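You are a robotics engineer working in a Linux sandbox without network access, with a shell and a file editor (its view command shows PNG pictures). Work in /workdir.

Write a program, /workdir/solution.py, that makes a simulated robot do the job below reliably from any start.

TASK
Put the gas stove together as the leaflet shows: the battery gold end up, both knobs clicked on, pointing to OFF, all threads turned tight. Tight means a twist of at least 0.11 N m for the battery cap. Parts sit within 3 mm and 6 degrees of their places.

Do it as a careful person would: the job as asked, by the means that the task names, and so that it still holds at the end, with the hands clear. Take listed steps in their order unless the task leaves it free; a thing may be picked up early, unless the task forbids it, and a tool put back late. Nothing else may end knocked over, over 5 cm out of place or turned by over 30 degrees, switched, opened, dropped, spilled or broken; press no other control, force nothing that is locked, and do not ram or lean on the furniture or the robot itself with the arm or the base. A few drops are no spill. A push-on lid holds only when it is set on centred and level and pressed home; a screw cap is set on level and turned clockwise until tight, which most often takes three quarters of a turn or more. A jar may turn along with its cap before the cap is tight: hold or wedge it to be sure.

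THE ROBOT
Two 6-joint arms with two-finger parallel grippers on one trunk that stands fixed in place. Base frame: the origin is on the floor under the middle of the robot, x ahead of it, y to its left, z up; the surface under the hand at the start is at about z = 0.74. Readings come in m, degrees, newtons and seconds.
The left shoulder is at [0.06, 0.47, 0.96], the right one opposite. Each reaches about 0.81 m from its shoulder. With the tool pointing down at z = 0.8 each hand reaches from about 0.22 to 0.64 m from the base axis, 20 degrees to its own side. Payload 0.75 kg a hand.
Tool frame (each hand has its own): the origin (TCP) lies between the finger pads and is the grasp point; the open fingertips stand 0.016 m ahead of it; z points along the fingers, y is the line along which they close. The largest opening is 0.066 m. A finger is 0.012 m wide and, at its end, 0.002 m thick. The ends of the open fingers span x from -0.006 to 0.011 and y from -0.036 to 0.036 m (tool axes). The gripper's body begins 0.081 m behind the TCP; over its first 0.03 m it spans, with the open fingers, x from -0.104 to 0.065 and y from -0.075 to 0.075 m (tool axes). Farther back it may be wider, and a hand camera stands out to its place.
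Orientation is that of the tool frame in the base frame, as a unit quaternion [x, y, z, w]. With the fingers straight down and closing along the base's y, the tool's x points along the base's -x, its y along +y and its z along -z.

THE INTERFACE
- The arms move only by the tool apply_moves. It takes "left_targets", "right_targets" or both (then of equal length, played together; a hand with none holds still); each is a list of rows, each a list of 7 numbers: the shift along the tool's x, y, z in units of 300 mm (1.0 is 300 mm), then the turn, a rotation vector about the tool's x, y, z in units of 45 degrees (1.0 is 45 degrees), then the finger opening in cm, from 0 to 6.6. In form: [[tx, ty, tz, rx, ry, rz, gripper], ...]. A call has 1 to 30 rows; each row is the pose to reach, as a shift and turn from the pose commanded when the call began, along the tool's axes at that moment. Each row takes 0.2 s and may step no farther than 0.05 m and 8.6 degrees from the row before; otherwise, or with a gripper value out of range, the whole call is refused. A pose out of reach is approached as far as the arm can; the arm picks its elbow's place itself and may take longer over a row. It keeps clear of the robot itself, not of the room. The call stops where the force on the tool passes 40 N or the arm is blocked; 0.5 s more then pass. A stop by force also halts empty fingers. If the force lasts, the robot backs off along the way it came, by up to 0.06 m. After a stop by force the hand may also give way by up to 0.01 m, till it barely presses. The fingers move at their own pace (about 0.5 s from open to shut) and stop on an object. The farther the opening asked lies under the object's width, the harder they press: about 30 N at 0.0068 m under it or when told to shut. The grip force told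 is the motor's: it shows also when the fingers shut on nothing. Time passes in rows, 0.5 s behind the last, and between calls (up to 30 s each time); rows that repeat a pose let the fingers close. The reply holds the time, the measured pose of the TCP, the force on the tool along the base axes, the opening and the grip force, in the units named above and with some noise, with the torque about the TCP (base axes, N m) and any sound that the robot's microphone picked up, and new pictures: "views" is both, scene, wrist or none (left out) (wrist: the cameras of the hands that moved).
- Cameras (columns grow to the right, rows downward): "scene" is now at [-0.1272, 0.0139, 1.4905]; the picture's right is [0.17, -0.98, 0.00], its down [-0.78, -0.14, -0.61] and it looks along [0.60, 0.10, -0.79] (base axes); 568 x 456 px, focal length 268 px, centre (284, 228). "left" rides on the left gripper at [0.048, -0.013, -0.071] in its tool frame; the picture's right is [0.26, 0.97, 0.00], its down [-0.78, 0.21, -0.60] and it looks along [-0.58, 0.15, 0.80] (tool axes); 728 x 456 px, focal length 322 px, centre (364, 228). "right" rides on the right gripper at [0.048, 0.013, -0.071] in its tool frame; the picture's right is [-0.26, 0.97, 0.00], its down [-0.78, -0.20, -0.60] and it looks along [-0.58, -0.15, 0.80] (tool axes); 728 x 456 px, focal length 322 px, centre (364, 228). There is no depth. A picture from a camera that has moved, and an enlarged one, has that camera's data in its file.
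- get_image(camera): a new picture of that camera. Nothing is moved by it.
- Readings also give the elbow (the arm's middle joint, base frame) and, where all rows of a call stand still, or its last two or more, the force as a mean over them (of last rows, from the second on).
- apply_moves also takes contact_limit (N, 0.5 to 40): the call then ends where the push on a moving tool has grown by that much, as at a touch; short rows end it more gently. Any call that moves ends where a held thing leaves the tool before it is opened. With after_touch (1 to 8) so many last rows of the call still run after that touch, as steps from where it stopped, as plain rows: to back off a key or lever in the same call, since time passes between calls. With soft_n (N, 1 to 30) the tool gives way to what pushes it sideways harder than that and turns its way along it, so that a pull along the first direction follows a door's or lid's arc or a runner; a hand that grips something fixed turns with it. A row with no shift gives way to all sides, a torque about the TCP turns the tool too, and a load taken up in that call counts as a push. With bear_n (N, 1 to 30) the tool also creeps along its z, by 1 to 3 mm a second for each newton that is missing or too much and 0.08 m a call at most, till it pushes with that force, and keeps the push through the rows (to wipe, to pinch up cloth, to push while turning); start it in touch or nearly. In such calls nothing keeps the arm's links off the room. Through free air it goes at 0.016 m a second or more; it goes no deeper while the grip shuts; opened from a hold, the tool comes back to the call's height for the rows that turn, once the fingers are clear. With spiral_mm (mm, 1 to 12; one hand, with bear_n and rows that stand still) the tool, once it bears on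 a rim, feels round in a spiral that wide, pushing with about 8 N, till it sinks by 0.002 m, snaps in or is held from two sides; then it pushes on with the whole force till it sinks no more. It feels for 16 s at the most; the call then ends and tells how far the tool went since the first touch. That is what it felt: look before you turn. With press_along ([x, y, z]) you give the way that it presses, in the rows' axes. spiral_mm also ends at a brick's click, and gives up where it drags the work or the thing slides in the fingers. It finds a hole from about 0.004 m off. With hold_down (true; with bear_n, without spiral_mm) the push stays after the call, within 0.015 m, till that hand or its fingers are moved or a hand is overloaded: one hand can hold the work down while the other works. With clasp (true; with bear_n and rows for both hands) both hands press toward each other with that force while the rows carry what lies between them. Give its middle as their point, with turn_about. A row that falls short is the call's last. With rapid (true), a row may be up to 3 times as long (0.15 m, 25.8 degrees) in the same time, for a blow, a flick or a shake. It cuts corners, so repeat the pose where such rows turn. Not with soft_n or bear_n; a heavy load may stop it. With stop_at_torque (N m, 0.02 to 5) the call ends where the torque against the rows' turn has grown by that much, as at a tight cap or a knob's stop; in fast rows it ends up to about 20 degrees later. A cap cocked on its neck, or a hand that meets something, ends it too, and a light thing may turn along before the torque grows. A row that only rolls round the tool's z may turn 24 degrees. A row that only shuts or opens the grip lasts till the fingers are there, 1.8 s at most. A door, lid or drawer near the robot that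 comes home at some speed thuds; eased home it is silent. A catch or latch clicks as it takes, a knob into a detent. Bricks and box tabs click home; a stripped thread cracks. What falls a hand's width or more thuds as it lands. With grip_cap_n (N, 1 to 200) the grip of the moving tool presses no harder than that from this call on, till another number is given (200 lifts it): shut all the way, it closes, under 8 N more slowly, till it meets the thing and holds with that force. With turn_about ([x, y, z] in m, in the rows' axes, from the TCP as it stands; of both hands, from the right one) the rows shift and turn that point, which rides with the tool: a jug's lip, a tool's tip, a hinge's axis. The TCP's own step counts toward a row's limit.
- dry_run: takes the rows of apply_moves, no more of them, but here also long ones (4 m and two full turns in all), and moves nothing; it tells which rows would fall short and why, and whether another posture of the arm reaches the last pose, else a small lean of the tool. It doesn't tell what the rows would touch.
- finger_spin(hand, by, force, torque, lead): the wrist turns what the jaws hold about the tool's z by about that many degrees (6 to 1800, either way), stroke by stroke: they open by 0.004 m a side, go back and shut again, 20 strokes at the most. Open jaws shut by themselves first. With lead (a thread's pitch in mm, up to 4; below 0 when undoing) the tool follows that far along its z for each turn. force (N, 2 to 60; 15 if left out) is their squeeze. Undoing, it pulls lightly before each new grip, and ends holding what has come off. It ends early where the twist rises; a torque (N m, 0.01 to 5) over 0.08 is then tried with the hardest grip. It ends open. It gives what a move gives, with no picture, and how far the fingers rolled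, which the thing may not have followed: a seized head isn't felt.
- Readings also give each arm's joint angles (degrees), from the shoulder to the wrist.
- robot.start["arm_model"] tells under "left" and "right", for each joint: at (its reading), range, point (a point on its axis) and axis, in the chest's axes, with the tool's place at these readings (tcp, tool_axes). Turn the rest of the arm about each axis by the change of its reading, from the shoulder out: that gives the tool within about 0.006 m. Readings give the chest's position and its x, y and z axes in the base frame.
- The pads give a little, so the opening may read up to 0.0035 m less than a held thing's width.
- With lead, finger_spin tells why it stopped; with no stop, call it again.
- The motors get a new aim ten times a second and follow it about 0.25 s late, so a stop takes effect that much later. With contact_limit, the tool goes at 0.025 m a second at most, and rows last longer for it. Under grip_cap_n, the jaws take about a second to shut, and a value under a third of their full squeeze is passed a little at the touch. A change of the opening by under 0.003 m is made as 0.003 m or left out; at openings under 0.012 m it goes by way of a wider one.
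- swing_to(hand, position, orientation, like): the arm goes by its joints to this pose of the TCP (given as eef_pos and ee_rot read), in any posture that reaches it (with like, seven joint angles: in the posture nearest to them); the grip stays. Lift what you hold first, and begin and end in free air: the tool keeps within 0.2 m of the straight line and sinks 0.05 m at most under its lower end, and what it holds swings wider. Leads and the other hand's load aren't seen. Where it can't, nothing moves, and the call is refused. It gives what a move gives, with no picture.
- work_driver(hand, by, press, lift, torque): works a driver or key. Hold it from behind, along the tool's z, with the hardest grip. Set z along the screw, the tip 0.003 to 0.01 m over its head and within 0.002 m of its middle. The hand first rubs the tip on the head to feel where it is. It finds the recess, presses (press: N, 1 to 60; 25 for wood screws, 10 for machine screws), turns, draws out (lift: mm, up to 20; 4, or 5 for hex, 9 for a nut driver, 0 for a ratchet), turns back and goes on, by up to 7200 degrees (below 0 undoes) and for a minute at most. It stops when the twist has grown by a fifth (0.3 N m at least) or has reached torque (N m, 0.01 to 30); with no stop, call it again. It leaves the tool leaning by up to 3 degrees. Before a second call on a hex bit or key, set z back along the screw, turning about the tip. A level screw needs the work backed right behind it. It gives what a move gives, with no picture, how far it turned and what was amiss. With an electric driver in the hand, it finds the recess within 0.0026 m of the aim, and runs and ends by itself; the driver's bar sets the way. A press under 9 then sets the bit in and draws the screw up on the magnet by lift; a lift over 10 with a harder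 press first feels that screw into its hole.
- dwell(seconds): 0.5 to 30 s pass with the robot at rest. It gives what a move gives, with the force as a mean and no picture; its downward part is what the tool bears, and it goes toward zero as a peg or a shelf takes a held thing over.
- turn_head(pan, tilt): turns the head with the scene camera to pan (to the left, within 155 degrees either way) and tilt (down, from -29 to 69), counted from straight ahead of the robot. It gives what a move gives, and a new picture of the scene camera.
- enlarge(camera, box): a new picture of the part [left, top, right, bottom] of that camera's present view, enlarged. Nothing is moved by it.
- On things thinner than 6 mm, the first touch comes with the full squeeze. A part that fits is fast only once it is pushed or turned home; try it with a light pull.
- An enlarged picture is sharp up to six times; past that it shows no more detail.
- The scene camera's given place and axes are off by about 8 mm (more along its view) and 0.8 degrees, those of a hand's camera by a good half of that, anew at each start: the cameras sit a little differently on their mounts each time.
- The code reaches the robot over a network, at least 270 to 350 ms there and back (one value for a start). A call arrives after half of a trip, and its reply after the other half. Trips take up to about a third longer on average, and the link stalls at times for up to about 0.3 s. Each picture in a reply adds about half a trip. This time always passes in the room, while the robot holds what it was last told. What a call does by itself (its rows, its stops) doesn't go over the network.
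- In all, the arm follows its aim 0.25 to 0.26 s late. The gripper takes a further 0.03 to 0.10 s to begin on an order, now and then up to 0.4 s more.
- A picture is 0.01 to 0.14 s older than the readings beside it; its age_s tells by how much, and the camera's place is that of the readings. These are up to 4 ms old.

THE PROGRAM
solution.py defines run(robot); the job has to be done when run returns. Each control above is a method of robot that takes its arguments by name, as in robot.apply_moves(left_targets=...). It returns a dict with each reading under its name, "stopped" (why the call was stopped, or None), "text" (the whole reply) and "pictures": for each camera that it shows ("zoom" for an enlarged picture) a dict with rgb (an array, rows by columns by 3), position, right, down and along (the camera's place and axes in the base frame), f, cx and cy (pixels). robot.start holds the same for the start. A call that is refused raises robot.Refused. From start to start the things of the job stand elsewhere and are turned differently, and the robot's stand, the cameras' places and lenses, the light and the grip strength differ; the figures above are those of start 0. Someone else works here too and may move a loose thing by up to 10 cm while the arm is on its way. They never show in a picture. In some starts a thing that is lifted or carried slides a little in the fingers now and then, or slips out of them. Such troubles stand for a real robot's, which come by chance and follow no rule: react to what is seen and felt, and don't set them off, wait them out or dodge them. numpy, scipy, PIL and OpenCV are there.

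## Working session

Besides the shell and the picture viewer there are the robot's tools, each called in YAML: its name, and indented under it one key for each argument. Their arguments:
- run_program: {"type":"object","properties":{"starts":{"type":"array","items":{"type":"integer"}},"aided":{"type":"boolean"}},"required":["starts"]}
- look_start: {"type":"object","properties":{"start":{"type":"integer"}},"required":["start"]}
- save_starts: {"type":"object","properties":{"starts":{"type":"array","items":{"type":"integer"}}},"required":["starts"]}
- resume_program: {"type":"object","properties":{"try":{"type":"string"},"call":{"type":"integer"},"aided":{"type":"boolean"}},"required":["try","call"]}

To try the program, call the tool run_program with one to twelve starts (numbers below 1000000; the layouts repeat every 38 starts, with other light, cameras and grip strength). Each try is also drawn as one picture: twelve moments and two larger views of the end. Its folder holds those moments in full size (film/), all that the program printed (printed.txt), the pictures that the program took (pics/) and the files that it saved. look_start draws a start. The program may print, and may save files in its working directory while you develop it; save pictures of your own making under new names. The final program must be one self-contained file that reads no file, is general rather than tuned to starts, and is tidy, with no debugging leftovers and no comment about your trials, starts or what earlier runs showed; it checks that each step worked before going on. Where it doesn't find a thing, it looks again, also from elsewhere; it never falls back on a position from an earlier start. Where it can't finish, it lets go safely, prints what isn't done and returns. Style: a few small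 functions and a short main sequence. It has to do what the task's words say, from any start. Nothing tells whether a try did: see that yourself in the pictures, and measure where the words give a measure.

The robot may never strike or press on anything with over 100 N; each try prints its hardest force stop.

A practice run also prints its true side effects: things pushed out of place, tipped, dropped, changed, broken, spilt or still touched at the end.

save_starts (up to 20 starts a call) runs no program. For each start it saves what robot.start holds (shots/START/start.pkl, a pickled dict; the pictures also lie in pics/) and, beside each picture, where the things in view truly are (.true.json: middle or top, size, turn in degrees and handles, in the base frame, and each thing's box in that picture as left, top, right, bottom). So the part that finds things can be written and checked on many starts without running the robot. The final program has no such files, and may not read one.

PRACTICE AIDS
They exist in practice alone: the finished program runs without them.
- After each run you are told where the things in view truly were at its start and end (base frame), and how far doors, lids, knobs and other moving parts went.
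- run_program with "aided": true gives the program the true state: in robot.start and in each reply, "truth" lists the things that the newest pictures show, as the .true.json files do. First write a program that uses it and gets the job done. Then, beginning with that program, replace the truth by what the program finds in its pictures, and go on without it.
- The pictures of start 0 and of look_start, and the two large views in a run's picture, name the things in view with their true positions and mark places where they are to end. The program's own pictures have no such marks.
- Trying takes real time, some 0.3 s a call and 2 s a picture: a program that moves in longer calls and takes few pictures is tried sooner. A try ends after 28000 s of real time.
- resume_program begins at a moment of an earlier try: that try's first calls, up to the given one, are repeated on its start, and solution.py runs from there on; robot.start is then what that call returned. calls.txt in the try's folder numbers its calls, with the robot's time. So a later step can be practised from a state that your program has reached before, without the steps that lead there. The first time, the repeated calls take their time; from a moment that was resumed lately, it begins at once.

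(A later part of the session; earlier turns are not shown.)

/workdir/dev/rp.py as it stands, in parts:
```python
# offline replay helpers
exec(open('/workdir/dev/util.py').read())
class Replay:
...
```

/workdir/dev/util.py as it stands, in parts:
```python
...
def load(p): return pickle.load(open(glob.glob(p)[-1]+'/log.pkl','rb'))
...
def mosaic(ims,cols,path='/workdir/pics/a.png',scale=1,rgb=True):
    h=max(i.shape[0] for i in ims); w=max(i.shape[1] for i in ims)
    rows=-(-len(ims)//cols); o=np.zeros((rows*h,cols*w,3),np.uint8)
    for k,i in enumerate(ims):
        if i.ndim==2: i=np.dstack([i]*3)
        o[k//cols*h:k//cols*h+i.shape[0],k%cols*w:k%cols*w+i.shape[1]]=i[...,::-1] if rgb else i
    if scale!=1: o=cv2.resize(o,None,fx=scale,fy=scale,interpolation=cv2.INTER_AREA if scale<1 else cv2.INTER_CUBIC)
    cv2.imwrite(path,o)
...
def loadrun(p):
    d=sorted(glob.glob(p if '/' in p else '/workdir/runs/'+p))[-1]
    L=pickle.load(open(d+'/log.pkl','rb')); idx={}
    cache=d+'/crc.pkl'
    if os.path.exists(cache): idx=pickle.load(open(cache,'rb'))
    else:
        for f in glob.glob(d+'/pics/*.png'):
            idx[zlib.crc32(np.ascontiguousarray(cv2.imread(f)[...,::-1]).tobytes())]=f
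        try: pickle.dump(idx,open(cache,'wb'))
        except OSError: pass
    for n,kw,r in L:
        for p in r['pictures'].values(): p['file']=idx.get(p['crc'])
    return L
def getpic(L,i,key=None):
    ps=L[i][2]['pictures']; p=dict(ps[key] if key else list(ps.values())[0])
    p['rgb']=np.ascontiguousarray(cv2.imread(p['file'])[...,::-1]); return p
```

```bash
cd /workdir; cat /tmp/p0 /tmp/p1 | sort -n | awk '{print $1,$2,$3,$12,$13,$14,$15,$16}' | paste - - ; grep -v settle runs/009*/notes.txt | cut -c1-190 | sed 's/  */ /g'
```

```text
0 l20(1) l10(2) l10(10)R r20(1) l10(1) l0(1) 6	1 l30(2) l38(2) l30(2) r30(1) l0(1) r10(1) 4
2 r30(2) r38(2) l10(0) r38(2) l20(1) r0(1) 3	3 l20(1) l10(1) l10(0) r10(0) l10(1) l10(0) 4
4 l30(2) l38(2) l20(1) r10(0) l0(0) l10(2) 3	5 l20(1) l10(1) l38(3) r10(0) l10(0) l0(1) 3
6 l52(4) r52(5) l38(3) r30(2) l10(0) r-15(2) 5	7 l30(1) l20(3) l10(0) r0(0) l-15(2) r10(1) 4
8 l20(1) r38(3) l30(2) r10(0) l0(1) r-15(2) 3	9 l52(4) l52(5) l30(2) r20(1) l10(2) r10(1) 5
10 r30(2) r30(2) l0(0) r0(0) l-15(2) r0(1) 3	11 l20(1) l20(3) l20(1) r10(0) l0(1) r10(0) 3
12 l45(3) r38(3) l30(1) r10(0) l10(0) r0(1) 4	13 l45(3) l38(3) l38(3) r30(1) l0(4) r0(1) 4
14 l45(4) r38(2) l45(3) r10(1) l-15(1) r0(0) 3	15 l45(3) l38(3) l20(1) r38(3) l0(0) l-15(1)l30(2) 15
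16 r45(3) r38(3) l10(0) r20(1) l0(0) r0(1) 6	17 l52(4) l52(5) l38(3) r30(1) l10(1) l0(0)r10(0) 13
18 l30(2) l30(4) l10(0) r30(2) l0(1) r0(1) 3	19 l30(1) l20(3) l0(0) r20(1) l0(0) r10(1) 4
20 l10(0) l10(1) l38(2) r30(1) l10(0) l0(1) 3	21 l20(1) l10(2) l20(1) r30(2) l0(1) l0(1) 3
22 l30(2) l38(2) l38(2) r10(0) l0(1) r20(1) 3	23 l45(4) r30(2) l10(0) r30(1) l20(1) r0(1) 2
24 l30(1) l20(3) l10(0) r10(0) l0(1) r10(0) 4	25 r30(2) r38(2) l10(0) r20(1) l20(1) r0(0) 3
26 l20(1) l10(1) l0(0) r20(1) l0(0) l0(1) 3	27 l45(3) r38(3) l38(3) r20(1) l0(0) l30(5) 4
28 l45(3) l38(3) l20(1) r20(1) l0(1) r-15(4) 6	29 l30(1) l30(1) l10(0) r38(3) l10(0) l10(4) 2
30 r38(2) r38(2) l30(1) r10(0) l0(5) r10(1) 2	31 l20(1) l10(2) l10(0) r20(1) l0(1) r20(3) 3
32 r30(2) r38(2) l52(7) r0(0) l10(1) r10(1) 3	33 l20(1) l10(2) l10(1) r30(2) l0(1) l0(1) 3
34 l30(2) r30(4) l0(0) r0(0) l0(1) r0(1) 3	35 l45(4) r38(2) l38(3) r20(1) l20(1) r0(0) 4
36 r45(4) r38(2) l10(1) r20(1) l20(1) r10(1) 2	37 l30(1) l30(1) l10(0) r30(1) l0(0) l10(1) 3
[12] fingers left 0.96 [ 6.27 2.84 -1.14]
[26] left 7 [-0. 0.53 -1.03 0.18 -0.11 -0.14] [-4.39 4.01 4.55] [ 0.01 -0.25 -0.14] [520.32 99.38 810. ]
[28] fingers right 0.96 [ 5.24 4.29 -9.13]
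[42] right 6 [-0.41 0.03 0.03 0.24 0.34 -4.39] [-2.58 -0.23 11.37] [-0.02 -0.24 -0.18] [517.88 97.11 810. ]
[42] plan battery left direct 1.1 (0, 0, 0) 30 [313. 262. 740.] -39 [587.88 96.79 794. ] -35
[44] inspect battery 0.98 [5.1 0.02 0.51] lean 0.29 turn -0.0
[49] gripped 0.0246 [ 0.29 -0.01 -0.51]
[51] held 0.97 [-0.07 -0.26 -1.77] [ 0.21 0.23 -0. ] seat 0.47 [0.53 0.4 0.1 ] [0.21 0.28 0.28]
[56] down [ 5.27 -2.45 23.88] [-9.7 8. 17.9]
[58] wiggle 0.002 [ 3.1 -1.46 8.59] [ 0.1 0. 10.1]
[63] battery [([0.585, 0.1, 0.805], 0)]
[64] inspect battery 1.0 [ 0.16 1.18 -1.01] lean 0.33 turn -0.0
[64] plan battery cap left direct 1.1 (0, 0, 0) 30 [308. -25. 740.] -63 [587.88 96.79 812. ] -35
[66] inspect battery cap 0.93 [ 4.19 -1.03 -4.4 ] lean 0.0831 turn -0.0
[73] gripped 0.0393 [-0.71 -1.48 0. ]
[75] held 0.97 [ 0.93 0.32 -0.3 ] [ 0.45 -0. -0. ] seat 0.34 [0.56 0.39 0.09] [0.3 0.26 0.25]
[80] down [ 1.05 0.22 -0.37] [ 0.5 -1.3 2.3]
[81] stroke 0 0.2 [ 0.09 -2.38 6.78] [-11.4 5.4 3. ] [0.03, 0.04, 0.1] 0.0393 
[82] stroke 0 0.0 [-0.81 -2.23 6.95] [-12.1 6.1 2.2] [0.09, 0.06, 0.12] 0.0393 
[86] inspect battery cap 0.7 [-1.83 1.29 -6.52] lean 0.07 turn 0.0
[87] cap [-0.92 1.31 0.24] [([0.585, 0.1, 0.826], 53.0, 0)]
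[91] stroke 50 0.15 [-1.64 1.59 -5.71] [ 3.4 -2.8 1.4] [0.17, 0.11, 0.07] 0.0399 
[92] stroke 50 0.33 [-1.28 2.17 -5.25] [-12.1 6.3 3.2] [0.16, 0.02, 0.11] 0.0399 
[96] inspect battery cap 0.76 [0.96 0.75 3.87] lean 0.26 turn -0.0
[97] cap [ 0.04 2.05 -1.25] [([0.585, 0.1, 0.826], -46.0, 0)]
[100] stroke 150 -0.18 [ 0.6 -0.19 -1.96] [ 9.5 -7.7 -0.1] [0.21, -0.11, 0.08] 0.0399 
[101] stroke 150 0.0 [-1.16 -0.55 -2.05] [-9.2 3.3 0. ] [-0.03, -0.11, 0.1] 0.0399 
[105] inspect battery cap 0.6 [-0.73 -0.4 0.8 ] lean 0.15 turn -0.0
[106] cap [-0.69 1.66 -1.02] [([0.585, 0.1, 0.825], -146.0, 0)]
[109] stroke 250 0.35 [-1.09 1.62 -0.36] [ 4.5 -3.2 0.1] [0.16, 0.15, 0.04] 0.0402 
[110] stroke 250 0.09 [-0.88 1.96 -0.47] [-13.7 7.2 2.4] [-0.01, -0.2, 0.09] 0.0402 
[114] inspect battery cap 0.68 [ 0.33 -0.2 -1.31] lean 0.21 turn 0.0
[115] cap [-0.36 1.45 -1.42] [([0.585, 0.1, 0.824], 111.0, 0)]
[118] stroke 350 0.08 [ 2.11 -0.48 -1.91] [11.6 -9. -3.2] [0.06, -0.02, 0.08] 0.0399 
[119] stroke 350 0.16 [-0.6 -0.84 -1.42] [-8.7 2.7 1.7] [0.08, -0.04, 0.1] 0.0399 
[123] inspect battery cap 0.84 [-0.04 0.29 -0.51] lean 0.18 turn 0.0
[124] cap [-0.4 1.74 -2.51] [([0.585, 0.1, 0.824], 10.0, 0)]
[128] stroke 450 0.05 [-1.32 2.09 -7.93] [ 1.9 -3.5 -0.1] [0.11, 0.0, 0.12] 0.0396 
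[129] stroke 450 0.27 [-0.63 2.25 -7.85] [-9.7 5.1 0.9] [0.12, 0.06, 0.03] 0.0396 
[133] inspect battery cap 0.74 [-0.6 -0.11 5.08] lean 0.0873 turn 0.0
[134] cap [-1. 1.63 -2.48] [([0.585, 0.1, 0.823], -92.0, 0)]
[137] stroke 550 0.18 [ 0.82 0.19 -0.63] [10.3 -8.1 0.7] [0.09, 0.03, 0.03] 0.0402 
[138] stroke 550 0.06 [-0.82 -0.19 -0.33] [-8.7 3.1 0.4] [-0.01, -0.09, 0.08] 0.0402 
[142] inspect battery cap 0.79 [ 0.61 -0.08 -2.37] lean 0.11 turn -0.0
[143] cap [-0.39 1.55 -2.87] [([0.585, 0.1, 0.823], 169.0, 0)]
[147] stroke 650 0.15 [ 1.75 -0.22 -2.51] [12.4 -9.3 -3.5] [0.08, -0.01, 0.06] 0.0399 
[148] stroke 650 0.06 [-0.64 -0.42 -2.34] [-9.9 4.6 2.3] [0.1, -0.05, 0.1] 0.0399 
[152] inspect battery cap 0.65 [-0.61 -0.21 -1.38] lean 0.1 turn -0.0
[153] cap [-1. 1.34 -4.08] [([0.585, 0.1, 0.822], 69.0, 0)]
[156] stroke 750 0.43 [ 0.3 -0.04 -5.25] [ 6. -4.8 -2.3] [0.08, -0.01, 0.23] 0.0399 
[157] stroke 750 0.45 [-0.24 0.4 -5.34] [-10.3 4.7 3. ] [-0.06, -0.05, 0.23] 0.0399 
[161] inspect battery cap 0.76 [0.98 1.09 0.5 ] lean 0.16 turn -0.0
[162] cap [-0.02 2.42 -4.21] [([0.585, 0.1, 0.822], 39.0, 0)]
[170] inspect battery cap 0.97 [ 1.89 1.57 -3.8 ] lean 0.82 turn 0.0
[170] plan drip ring left direct 0.0 (0, 0, -0.0645) 0 [445. 481. 740.] -13 [543.49 231.99 810. ] -26
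[172] inspect drip ring 0.59 [ 5.57 -1.8 0.92] lean 0.19 turn 0.0
[179] gripped 0.0021 [-0.2 -0.21 -0.2 ]
[181] held 0.66 [-1.58 -0.12 -2.26] [-0.66 0.63 0. ] seat 0.45 [ 0.5 -0.1 -0.03] [0.26 0.19 0.37]
[184] down [-0.72 0.61 -1.31] [1.1 0.1 4.3]
[189] inspect drip ring 0.68 [ 1.31 0.45 -5. ] lean 2.8 turn -0.0
[189] plan drip ring right direct 0.9 (0, 0, 0.0645) 20 [ 550. -264. 740.] 23 [542.27 -38. 810. ] 87
[192] inspect drip ring 0.57 [ 3.82 -3.23 -2.43] lean 0.1 turn -0.0
[198] gripped 0.0012 [0.51 0.39 0.19]
[200] held 0.63 [ 0.56 -0.16 1.56] [ 0.1 0.13 -0. ] seat 0.0 [0. 0. 0.] [0.7 0.7 0.4]
[206] down [1.3 0.57 0.65] [1.9 1.5 3.9]
[211] inspect drip ring 0.65 [ 4.12 1.92 -2.39] lean 1.83 turn -0.0
[211] plan large base left direct 3.0 (0, 0, 0) 38 [ 301. -204. 740.] -70 [543.49 231.99 814. ] -26
[215] inspect large base 0.86 [ 1.95 2.12 -4.98] lean 0.18 turn -0.0
[221] gripped 0.0576 [ 0.1 -0.29 0.1 ]
[223] held 0.32 [ 0.36 -0.24 -6.42] [ 0.14 1.65 -0. ] seat 0.0135 [0.02 0.06 0.02] [0.68 0.62 0.38]
[227] plan small base left direct 2.8 (0, 0, 0) 38 [303. 492. 740.] 65 [542.27 -38. 814. ] -46
[229] inspect small base 0.62 [ 6.54 -1.5 3.6 ] lean 0.14 turn -0.0
[237] gripped 0.0456 [ 0.38 0.29 -0.53]
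[239] held 0.82 [ 0.88 -0.18 -2.23] [-0.04 -0.29 -0. ] seat 0.26 [0.13 0.07 0.08] [0.48 0.57 0.31]
[245] down [ 0.26 0.73 -0.05] [-3.5 3.2 1.4]
[250] inspect small base 0.59 [-0.09 1.02 -0.73] lean 0.64 turn 0.0
[250] plan large flame ring right relay 3.0 (0, 0, 0.023) 0 [ 333. -325. 740.] 28 [312.34 -21.96 740. ] 61
[253] inspect large flame ring 0.88 [-0.84 -2.59 0.31] lean 0.0264 turn 0.0
[260] gripped 0.0234 [ 0.7 -0.21 -0. ]
[261] STOPPED stopped in row 5 (right hand): the held thing left the tool; the commanded pose is now the measured one
[265] plan small flame ring left direct 3.3 (0, 0, 0) 38 [371. 635. 740.] 28 [542.27 -38. 831.7 ] -46
[268] inspect small flame ring 0.91 [ 7.49 -1.25 -0.45] lean 0.13 turn -0.0
[274] gripped 0.0534 [1.79 1.09 0.29]
[275] OUT OF REACH 21]
left joints allow a turn about the tool's z of: [190.0, -250.0]
chest position: [0.0001, 0.0001, 0.9598]
chest axes: [[1.0, 0.0, 0.0], [0.0, 1.0, 0.0], [0.0, 0.0, 1.0]]
head pan, tilt: [8.7, 44.5]
[280] plan large burner cap left direct 0.9 (0, 0, 0) 20 [329. -97. 740.] -35 [543.49 231.99 842.7 ] -26
[283] inspect large burner cap 0.92 [ 2.87 0.86 -5.33] lean 0.0281 turn 0.0
[289] gripped 0.0423 [ 0.4 -0.39 -0.3 ]
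[291] held 0.88 [ 1.03 0.08 -0.43] [ 0.33 -0.33 0. ] seat 0.55 [0.07 0.37 0.11] [0.36 0.42 0.32]
[296] down [-0.98 -0.28 -2.21] [ 0. -0.3 0.8]
[301] inspect large burner cap 0.58 [-3.9 0.78 -3.33] lean 1.28 turn -0.0
[301] plan small burner cap right direct 2.5 (0, 0, 0) 38 [279. 192. 740.] 87 [542.27 -38. 842.7 ] 42
[305] inspect small burner cap 0.89 [ 3.53 -0.46 0.19] lean 0.0236 turn 0.0
[313] gripped 0.0333 [-0.2 0.1 -0.3]
[315] held 0.7 [ 3.64 -0.16 -0.4 ] [ 0.01 -1.46 0. ] seat 0.66 [-0.08 -0.43 -0.02] [0.38 0.37 0.3 ]
[319] down [ 0.4 0.15 -2.74] [-0.8 -3.1 1.7]
[324] inspect small burner cap 0.26 [-3.74 -0.16 -3.6 ] lean 1.71 turn 0.0
[324] plan pan support left direct 0.3 (0, -0.042, 0) 10 [665. 475. 740.] -37 [543.49 231.99 802. ] -45
[327] inspect pan support 0.89 [ 4.97 -4.07 1.53] lean 0.45 turn 0.1
[335] gripped 0.0054 [ 0.49 -0.81 -0. ]
[337] held 0.4836783 [ 0.19 0.11 -0.34] [-0.94 -0.51 0.96] seat 0.37 [0.05 0.42 0.1 ] [0.45 0.49 0.37]
[343] down [ 2.27 -0.5 6.2 ] [-2. 1.4 9.6]
[345] wiggle 0.002 [ 2.56 -0.8 6.09] [-3.7 1.6 11.9]
[347] wiggle 0.003 [ 2.85 -1.61 6.3 ] [ 2.9 -0.9 6. ]
[349] wiggle 0.0045 [ 2.86 -1.81 6.21] [ 5.9 -1.9 2.8]
[351] wiggle 0.006 [ 3.04 -1.91 5.99] [ 2.9 -1.2 4.9]
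[356] inspect pan support 0.9 [ 0.86 -1.11 1.46] lean 0.23 turn -0.4
[356] plan pan support right direct 2.7 (0, -0.042, 0) 38 [ 753. -344. 740.] -26 [542.27 -38. 802. ] 45
[359] inspect pan support 0.88 [ 0.7 -4.28 2.23] lean 0.28 turn 0.54
[367] gripped 0.0057 [-0.51 -0.49 -1. ]
[369] held 0.71 [-0.9 -0.33 -1.23] [ 0.31 0.14 -0.26] seat 0.75 [-0.21 -0.47 0.08] [0.16 0.17 0.13]
[374] down [0.93 1.38 2.27] [-2.9 -0.7 2.3]
[376] wiggle 0.002 [0.84 2.66 2.16] [0.9 1.2 2.3]
[378] wiggle 0.003 [0.94 2.67 2.06] [1.3 2. 2.1]
[380] wiggle 0.0045 [1.15 2.86 2.46] [ 1.9 1.7 -1.1]
[382] wiggle 0.006 [1.44 2.88 2.57] [ 4.7 3.8 -1.6]
[387] inspect pan support 0.89 [2. 1.42 1.57] lean 0.34 turn -0.0612
[387] plan knob left direct 0.2 (0, 0, 0) 10 [331. 131. 740.] -55 [417.96 159.26 811. ] 0
[390] inspect knob 0.92 [ 3.17 -0.75 -0.38] lean 0.0154 turn 0.55
[397] gripped 0.0108 [-0.49 0.31 -0.31]
[399] held 1.0 [ 0.85 0.07 -2.46] [0.19 1.57 0.34] seat 0.88 [ 0.08 0.52 -0.14] [0.38 0.38 0.35]
[403] down [ 0.66 -0.13 -2.17] [ 1.4 -0.8 2.5]
[404] press [ 1.26 -0.44 -1.47] [-0.2 0.6 6. ] 0.0, 0.0001], [0.0, 1.0, 0.0], [-0.0001, 0.0, 1.0]]
head pan, tilt: [8.7, 44.5]
[405] press [ 1.76 -0.54 -1.87] [-1.7 3.7 12.2] 0.0, 0.0002], [0.0, 1.0, 0.0], [-0.0002, 0.0, 1.0]]
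head pan, tilt: [8.7, 44.5]
[406] press [ 1.76 -0.05 -2.68] [-3.5 4. 16.5] ], [0.0, 1.0, 0.0], [-0.0004, 0.0, 1.0]]
head pan, tilt: [8.7, 44.5]
heard: snap
[407] press [ 2.16 -0.16 -2.78] [-7.5 7. 23.2] .0005], [0.0, 1.0, -0.0001], [-0.0005, 0.0001, 1.0]]
head pan, tilt: [8.7, 44.5]
[408] press [ 2.26 -0.06 -2.87] [-7.7 7.2 28. ] .0007], [0.0, 1.0, -0.0001], [-0.0007, 0.0001, 1.0]]
head pan, tilt: [8.7, 44.5]
[413] inspect knob 0.92 [ 0.49 0.12 -0.72] lean 1.26 turn 1.01
[413] plan knob left direct 3.3 (270, 0, 0) 10 [342. 51. 740.] 93 [417.4 35.86 811. ] 0
[415] inspect knob 0.91 [ 3.64 -0.09 -1.39] lean 0.0497 turn -1.04
[421] gripped 0.0333 [-0.01 -0.4 0.1 ]
[423] held 0.83 [-0.08 -0.46 -1.07] [ 0.23 -0.63 0.4 ] seat 0.11 [-0.14 0.43 -0.14] [0.36 0.42 0.36]
[428] down [0.78 0.54 0.03] [0. 1.1 1.6]
[429] press [ 0.49 0.53 -1.18] [-0.2 -0.3 3.7] [[1.0, 0.0, 0.0], [0.0, 1.0, 0.0], [0.0, 0.0, 1.0]]
head pan, tilt: [8.7, 44.5]
[430] press [ 0.69 0.44 -1.49] [-1.1 1.5 9. ] .0002], [0.0, 1.0, -0.0001], [-0.0002, 0.0001, 1.0]]
head pan, tilt: [8.7, 44.5]
[431] press [ 0.89 0.43 -1.58] [-3.1 3.9 13.5] .0003], [0.0, 1.0, -0.0002], [-0.0003, 0.0002, 1.0]]
head pan, tilt: [8.7, 44.5]
[432] press [ 0.99 0.43 -1.68] [-3.3 5.4 16.8] .0004], [0.0, 1.0, -0.0002], [-0.0004, 0.0002, 1.0]]
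head pan, tilt: [8.7, 44.5]
[433] press [ 0.9 0.83 -2.89] [-6.6 8.4 20.2] , 1.0, -0.0003], [-0.0005, 0.0003, 1.0]]
head pan, tilt: [8.7, 44.5]
heard: snap
[438] inspect knob 0.93 [-0.27 1.69 -1.58] lean 1.05 turn 1.44
```

```bash
cd /workdir && cat > dev/see.py <<'E'
import sys
exec(open('/workdir/dev/util.py').read())
d=sorted(glob.glob('/workdir/runs/'+sys.argv[1]))[-1]; L=loadrun(d); S=pickle.load(open(d+'/shown.pkl','rb'))
ims=[]
for i in map(int,sys.argv[2:]):
    im=getpic(L,i)['rgb']; im=(255*(im/255.)**.7).astype(np.uint8)
    for k,p in S:
        if k==i:
            for u,v in p:
                if 0<=u<im.shape[1] and 0<=v<im.shape[0]: im[int(v),int(u)]=(0,255,0)
    cv2.putText(im,str(i),(5,20),0,.7,(255,255,0),2); ims.append(im[:380])
mosaic(ims,min(len(ims),2 if len(ims)<=4 else 3),scale=1 if len(ims)<=4 else .85)
E
python dev/see.py '009*' 51 96 181 189 223 253 301 337 356; python - <<'E'
exec(open('/workdir/dev/util.py').read())
L=loadrun('009*')
t=L[275][2]['text']; print([l for l in t.split('\n') if 'reach' in l or 'left_joint' in l or 'left_eef' in l])
for i in (260,261): print([l for l in L[i][2]['text'].split('\n') if l.startswith('right') and 'joints' not in l or 'heard' in l])
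E
```

```text
['left_eef_pos: [0.3701, 0.6313, 0.8642]', 'left_joint angles: [-27.3, -2.3, 0.0, 145.4, 14.5, -0.9, -14.0]', "left hand out of reach, approached as far as the arm can: row 4 (row 4: the arm can't take that pose from this posture; short by 0.019 m and 0.0 degrees)"]
['right_eef_pos: [0.3246, -0.3036, 0.7632]', 'right_ee_rot: [-0.212, 0.977, 0.0, 0.004]', 'right_wrist_force: [-2.9, -1.4, 1.6]', 'right_mean force: [-2.17, -0.94, 2.05]', 'right_wrist_torque: [0.09, -0.07, 0.03]', 'right_width: 0.0234', 'right_grip_force: 32.8', 'right_joint angles: [32.3, 20.0, 0.0, 129.5, -0.3, 30.1, 8.0]', 'right_elbow: [0.194, -0.3851, 1.2211]']
['right_eef_pos: [0.3177, -0.2538, 0.8061]', 'right_ee_rot: [-0.26, 0.966, -0.001, 0.005]', 'right_wrist_force: [0.9, 0.1, 0.3]', 'right_wrist_torque: [-0.01, 0.06, 0.0]', 'right_width: 0.0162', 'right_grip_force: 0.0', 'right_joint angles: [40.1, 15.7, 0.0, 123.4, -0.4, 40.4, 10.2]', 'right_elbow: [0.1659, -0.3809, 1.2331]']
```

View /workdir/pics/a.png

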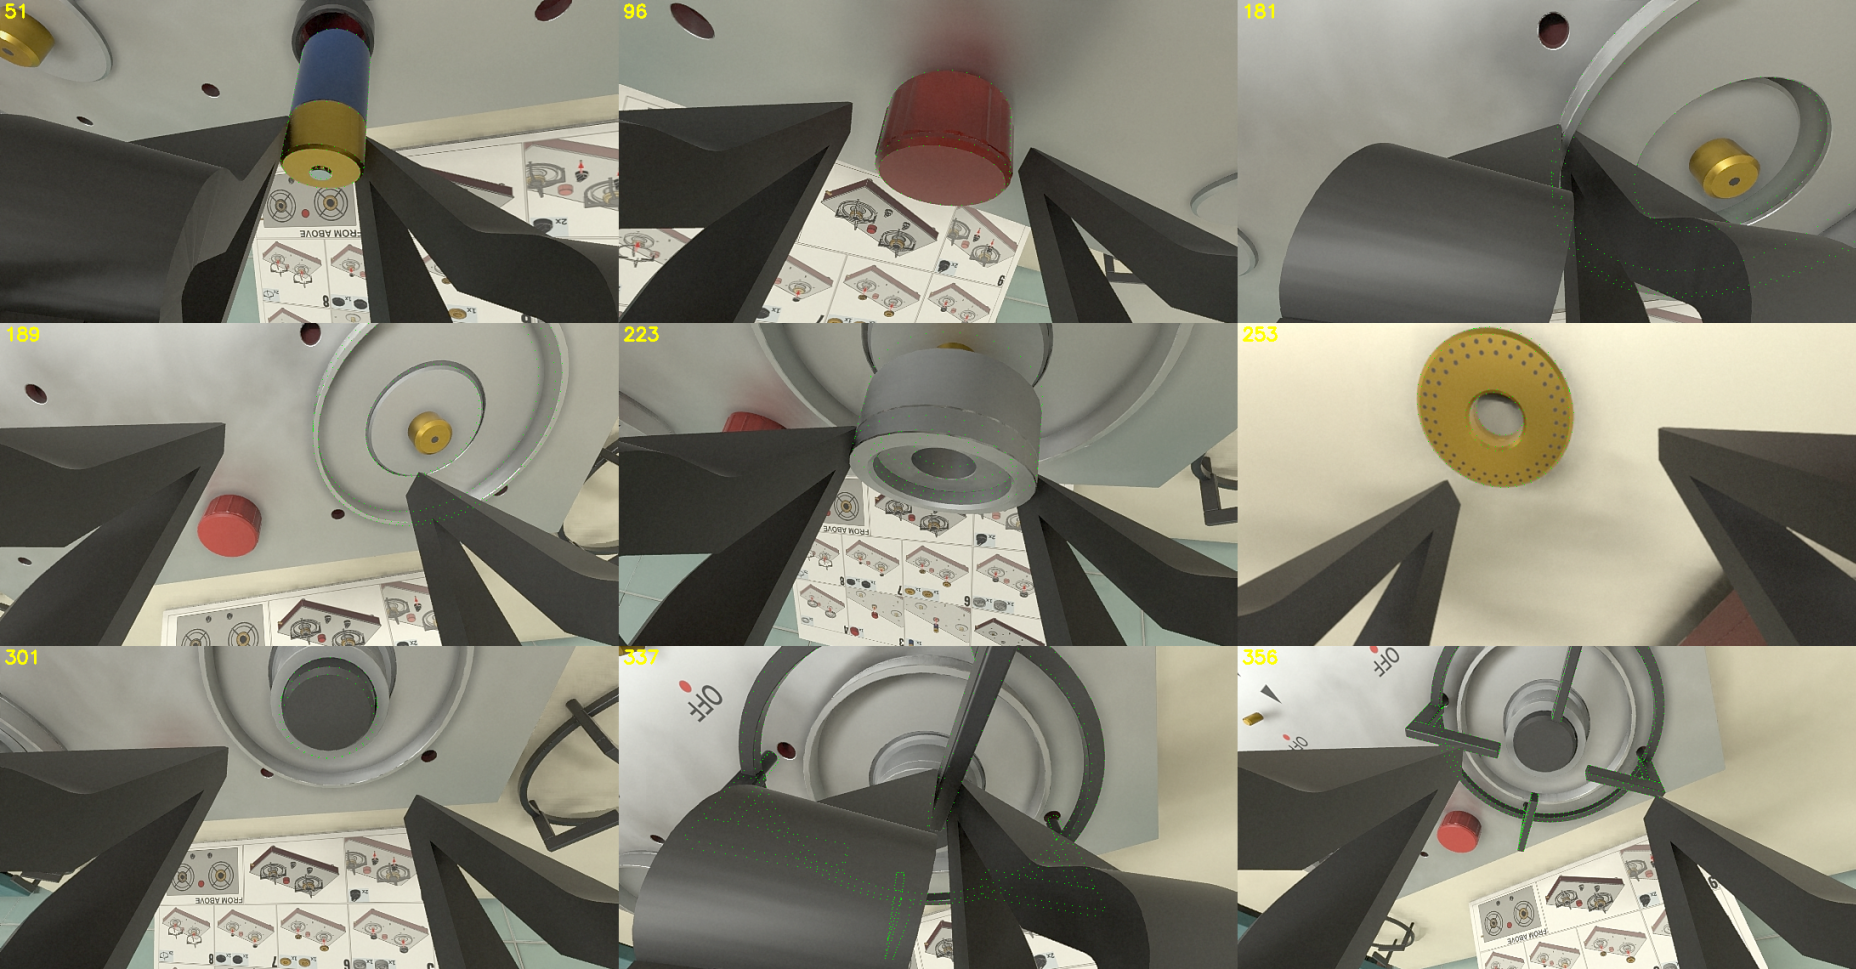

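```bash
cd /workdir && ls && wc -l src/* && cat src/1_geometry.py src/2_shapes.py
```

```text
__pycache__
build.sh
dev
pics
runs
shots
solution.py
src
start0
  118 src/1_geometry.py
  153 src/2_shapes.py
  182 src/3_pictures.py
  144 src/4_arm.py
  162 src/5_bench.py
  165 src/6_handling.py
  924 total
"""Puts the gas stove together in the order of its leaflet."""
import itertools
from collections import namedtuple

import cv2
import numpy as np
from scipy.optimize import least_squares
from scipy.spatial.transform import Rotation

inv, norm = np.linalg.inv, np.linalg.norm
SIDE = {"left": 1, "right": -1}
TABLE, HOB = 0.74, 0.81          # heights of the table and of the stove's top plate
OPEN = 0.066


class Trouble(Exception):
    """A step did not work out."""


# ---------------------------------------------------------------- poses (4 x 4 matrices; metres and degrees)

def turn(axis, degrees):
    c, s = np.cos(np.radians(degrees)), np.sin(np.radians(degrees))
    i, j = {"x": (1, 2), "y": (2, 0), "z": (0, 1)}[axis]
    T = np.eye(4)
    T[i, i], T[i, j], T[j, i], T[j, j] = c, -s, s, c
    return T


def shift(x=0.0, y=0.0, z=0.0):
    T = np.eye(4)
    T[:3, 3] = x, y, z
    return T


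def twist(v):
    T = shift(*v[:3])
    T[:3, :3] = Rotation.from_rotvec(v[3:]).as_matrix()
    return T


def untwist(T):
    return np.r_[T[:3, 3], Rotation.from_matrix(T[:3, :3]).as_rotvec()]


def carry(T, points):
    return np.asarray(points) @ T[:3, :3].T + T[:3, 3]


def wrap(degrees, period=360):
    return (degrees + period / 2) % period - period / 2


def heading(T):
    return np.degrees(np.arctan2(T[1, 0] - T[0, 1], T[0, 0] + T[1, 1]))


def lean(T):
    return np.degrees(np.arccos(np.clip(T[2, 2], -1, 1)))


def apart(A, B):
    return norm(A[:2, 3] - B[:2, 3])


def tool(point, azimuth=0.0, tilt=0.0):
    """Fingers down, tipped forward by tilt towards the azimuth, closing level."""
    return shift(*point) @ turn("z", azimuth) @ turn("y", 180 - tilt)


def between(A, B, step, angle):
    """Poses on the straight way from A to B, at most step and angle apart."""
    spin = untwist(inv(A) @ B)[3:]
    n = int(max(norm(B[:3, 3] - A[:3, 3]) / step, np.degrees(norm(spin)) / angle)) + 1
    return [shift(*(B[:3, 3] - A[:3, 3]) * k / n) @ A @ twist(np.r_[0, 0, 0, spin * k / n])
            for k in range(1, n + 1)]


def grid(*axes):
    return np.array(list(itertools.product(*axes)), float)


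# ---------------------------------------------------------------- kinematics

UPPER, FORE, HAND = (0.05955, 0.0, 0.3), 0.3, 0.1997


def shoulder(side):
    return np.array([0.06, 0.47 * SIDE[side], 0.96])


def bearing(side, point):
    way = np.asarray(point)[:2] - shoulder(side)[:2]
    return np.degrees(np.arctan2(way[1], way[0]))


def roll(side, T):
    """How far the tool is turned away from the arm's own direction."""
    return wrap(np.degrees(np.arctan2(-T[0, 1], T[1, 1])) - bearing(side, T[:3, 3]))


def forward(side, q):
    return (shift(*shoulder(side)) @ turn("z", q[0]) @ turn("y", q[1]) @ shift(*UPPER) @ turn("y", q[2])
            @ shift(z=FORE) @ turn("z", q[3]) @ turn("y", q[4]) @ turn("z", q[5]) @ shift(z=HAND))


def inverse(side, T):
    """Joint angles (elbow up) for a tool pose; the arm is stretched if the pose is too far."""
    w = T[:3, 3] - HAND * T[:3, 2] - shoulder(side)
    upper, crook = norm(UPPER), np.arctan2(UPPER[0], UPPER[2])
    bend = np.arccos(np.clip((w @ w - upper ** 2 - FORE ** 2) / (2 * upper * FORE), -1, 0.965))
    lift = np.arctan2(norm(w[:2]), w[2]) - np.arctan2(FORE * np.sin(bend), upper + FORE * np.cos(bend))
    q = np.degrees([np.arctan2(w[1], w[0]), lift - crook, bend + crook])
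    R = (turn("z", q[0]) @ turn("y", q[1] + q[2])).T @ T
    wrist = np.arctan2(R[1, 2], R[0, 2]), np.arccos(np.clip(R[2, 2], -1, 1)), np.arctan2(R[2, 1], -R[2, 0])
    return np.r_[q, np.degrees(wrist)]


# ---------------------------------------------------------------- shapes

def circle(x, y, z, r, n=24, sign=0):
    """Edge samples: point, tangent, and 1 if the outside is known to be the brighter side."""
    a = (np.arange(n) + 0.5) * 2 * np.pi / n
    c, s, o = np.cos(a), np.sin(a), np.ones(n)
    return np.stack([x + r * c, y + r * s, z * o, -s, c, 0 * o, sign * o], 1)


def line(a, b, n):
    a, b = np.array(a, float), np.array(b, float)
    points = a + (b - a) * (np.arange(n)[:, None] + 0.5) / n
    return np.hstack([points, np.tile([*(b - a) / norm(b - a), 0], (n, 1))])


class Shape:
    """A solid made of turned profiles (x, y, [(r, z), ...]) and boxes (heading, low corner, high corner), in mm."""

    def __init__(self, profiles, boxes=()):
        self.profiles = [(np.array([x, y]) / 1000, np.array(corners) / 1000) for x, y, corners in profiles]
        self.boxes = [(turn("z", angle), np.array(low) / 1000, np.array(high) / 1000) for angle, low, high in boxes]
        self.sections, edges = [], []
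        for centre, corners in self.profiles:
            section = cv2.fillPoly(np.zeros((400, 400), np.uint8), [np.int32(corners * 4000 + 0.5)], 1)
            self.sections.append(cv2.erode(section, np.ones((3, 3))))
            edges += [circle(*centre, z, r, int(8 + 1200 * r)) for r, z in corners if r > 0]
        for frame, low, high in self.boxes:
            for a in itertools.product(*zip(low, high)):
                for k in np.flatnonzero((a == low) & (high - low > 0.007)):
                    ends = carry(frame, [a, np.where(np.arange(3) == k, high, a)])
                    edges.append(line(*ends, int(250 * (high - low)[k]) + 1))
        self.edges = np.vstack(edges)
        self.radius, self.height = norm(self.edges[:, :2], axis=1).max(), self.edges[:, 2].max()

    def holds(self, points):
        inside = np.zeros(points.shape[:-1], bool)
        for (centre, _), section in zip(self.profiles, self.sections):
            r, z = norm(points[..., :2] - centre, axis=-1), points[..., 2]
            inside |= (section[tuple(np.clip(np.int32(np.array([z, r]) * 4000 + 0.5), 0, 399))] > 0) & (z > 0)
        for frame, low, high in self.boxes:
            local = points @ frame[:3, :3]
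            inside |= ((local > low + 0.0003) & (local < high - 0.0003)).all(-1)
        return inside

    def outline(self, eye, floor=-1.0):
        """The edges that are seen from the eye; the last column marks those against the background."""
        edges = [self.edges]
        for centre, corners in self.profiles:
            way = eye[:2] - centre
            for (r, low), (above, high) in zip(corners, np.roll(corners, -1, 0)):
                for side in (1, -1) * int(r == above and high > low + 0.003):
                    a = np.arctan2(way[1], way[0]) + side * np.arccos(min(r / norm(way), 1))
                    x, y = centre + r * np.array([np.cos(a), np.sin(a)])
                    edges.append(line((x, y, low), (x, y, high), int(400 * (high - low)) + 1))
        edges = np.vstack(edges)
        edges = edges[edges[:, 2] >= floor]
        ray = (eye - edges[:, :3]) / norm(eye - edges[:, :3], axis=1, keepdims=True)
        steps = np.geomspace(0.001, 1.6 * self.radius + self.height, 22)[:, None, None]
        seen = ~self.holds(edges[:, :3] + steps * ray).any(0)
        edges, ray = edges[seen], ray[seen]
        return np.column_stack([edges, ~self.holds(edges[:, :3] - steps * ray).any(0)])


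def turned(*corners):
    return Shape([(0, 0, corners)])


def base_shape(r, recess):
    return turned((10.6, 0), (r, 0), (r, 24), (recess + 1.5, 24), (recess, 22.5), (recess, 17.3), (10.6, 17.3))


def flame_shape(r, spigot):
    return turned((12.5, 0), (spigot, 0), (spigot, 6.3), (r, 6.3), (r, 15.5), (r - 2, 17.5), (14, 17.5), (12.5, 16))


def cap_shape(r):
    return turned((0, 0), (11.9, 0), (11.9, 6.5), (r, 6.5), (r, 14), (r - 2, 16), (0, 16))


BATTERY = turned((0, 0), (12, 0), (12.9, 1), (12.9, 33), (12.9, 48), (12, 49), (3.3, 49), (3.3, 50), (0, 50))
LID = turned((0, 0), (20.5, 0), (20.5, 22.5), (19, 24), (0, 24))
DRIP = turned((33.8, 0), (66, 0), (66, 16), (63, 16), (63, 3), (33.8, 3))
KNOB = Shape([(0, 0, [(0, 0), (17.8, 0), (17.8, 13), (16, 15), (0, 15)])], [(0, (-16.5, -5.3, 15), (16.5, 5.3, 27.3))])
SUPPORT = Shape([(0, 0, [(79.5, 17), (84.5, 17), (84.5, 23), (79.5, 23)])]
                + [(x, y, [(0, 0), (3, 0), (3, 17), (0, 17)]) for x, y in ((82, 0), (0, 82), (-82, 0), (0, -82))],
                [(a, (r, -2.5, low), (86.7, 2.5, high)) for a in (0, 90, 180, 270)
                 for r, low, high in ((77.3, 23, 52), (30.3, 52, 63.7))])

# Where and how the fingers take a part, in its own frame: the direction of the hand, the place along and across
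# it, the lowest and highest level gripped, the width there, the opening to come with and how much worse it is.
Hold = namedtuple("Hold", "angle along across low high width opening cost", defaults=[0])
# period: turn after which a part looks the same; seat: its height over the hob; entry: where it starts to engage.
Kind = namedtuple("Kind", "shape period holds seat entry")


def round_holds(low, high, width, *walls):
    return [Hold(0, 0, across, low, high, width, min(width + 0.02, OPEN)) for across in walls or [0]]


SUPPORT_HOLDS = ([Hold(0, along, 0, 0.051, 0.064, 0.005, 0.025, cost) for along, cost in ((-0.042, 0), (0.042, 0.5), (-0.07, 2))]
                 + [Hold(45, 0, across, 0.009, 0.023, 0.005, 0.025, 5) for across in (0.082, -0.082)])
KNOB_HOLDS = ([Hold(angle, 0, 0, 0.0165, 0.027, 0.0106, 0.026) for angle in (0, 180)]
              + [Hold(angle, 0, 0, 0.004, 0.014, 0.0356, 0.052, 2) for angle in range(0, 360, 45)])
KINDS = {
    "battery": Kind(BATTERY, 0, round_holds(0.032, 0.048, 0.026), -0.016, 0.012),
    "battery cap": Kind(LID, 0, round_holds(0.008, 0.022, 0.041), 0.002, 0.02),
    "drip ring": Kind(DRIP, 0, round_holds(0.0055, 0.016, 0.003, 0.0645, -0.0645), 0.0, 0.004),
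    "large base": Kind(base_shape(28.8, 21.8), 0, round_holds(0.01, 0.024, 0.0576), 0.004, 0.02),
    "small base": Kind(base_shape(23.4, 17.3), 0, round_holds(0.01, 0.024, 0.0468), 0.004, 0.02),
    "large flame ring": Kind(flame_shape(36, 21.2), 0, [Hold(0, 0, across, 0.007, 0.017, 0.025, 0.036)
                                                        for across in (0.023, -0.023)], 0.0217, 0.028),
    "small flame ring": Kind(flame_shape(28, 16.7), 0, round_holds(0.005, 0.016, 0.056), 0.0217, 0.028),
    "large burner cap": Kind(cap_shape(22), 0, round_holds(0.0075, 0.015, 0.044), 0.0327, 0.0392),
    "small burner cap": Kind(cap_shape(17.5), 0, round_holds(0.0075, 0.015, 0.035), 0.0327, 0.0392),
    "pan support": Kind(SUPPORT, 90, SUPPORT_HOLDS, -0.008, 0.0),
    "knob": Kind(KNOB, 360, KNOB_HOLDS, 0.001, 0.013),
}

# The stove, from the middle of its top: x away from the robot, y to the left.
WELL, BURNERS, STEMS = (0.07, 0), [(0.025, 0.135), (0.025, -0.135)], [(-0.1002, 0.0617), (-0.1002, -0.0617)]
HOLES = np.array([(x + i, y + j, 0) for x, y in BURNERS for i, j in grid((0.058, -0.058), (0.058, -0.058))])
STOVE_EDGES = np.vstack([circle(*hole, 0.00433, 16, 1) for hole in HOLES]
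                        + [circle(x + 0.021, y, 0, 0.0026, 8) for x, y in STEMS]
                        + [line((0.135, y, 0), (-0.135, y, 0), 24) for y in (0.25, -0.25)]
                        + [line((0.135, 0.25, 0), (0.135, -0.25, 0), 40)])
STEPS = ([("battery", WELL), ("battery cap", WELL)] + [("drip ring", place) for place in BURNERS]
         + [(f"{size} {name}", place) for name in ("base", "flame ring", "burner cap")
            for size, place in zip(("large", "small"), BURNERS)]
         + [("pan support", place) for place in BURNERS] + [("knob", place) for place in STEMS])


def finger(width, side, backs):
    """Corners of a finger's cross sections at these distances behind its tip, in the tool's frame."""
    return np.array([(x, side * (width / 2 + y), 0.016 - back) for back in backs
                     for x in (-0.001 - 0.356 * back, 0.0088 + 0.204 * back) for y in (0, 0.0021 + 0.425 * back)])


def finger_edges(side):
    tip, base = finger(OPEN, side, [0]), finger(OPEN, side, [0.04])
    return np.vstack([line(tip[3], base[3], 20), line(tip[0], base[0] + [0, side * 0.0039, 0], 20),
                      line(tip[0], tip[2], 8)])


HAND_BODY = np.vstack([grid((-0.035, 0, 0.035), np.linspace(-0.075, 0.075, 7), [-0.081]),
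                       grid((-0.104, -0.07, 0.065), (-0.025, 0, 0.025), [-0.081]),
                       grid([0.062], (-0.025, 0, 0.025), [-0.062]),
                       grid((-0.1, 0.06), (-0.05, 0.05), (-0.13, -0.2))])


def hand_points(width):
    return np.vstack([HAND_BODY] + [finger(width, side, np.arange(0.007, 0.08, 0.014)) for side in (1, -1)])
```

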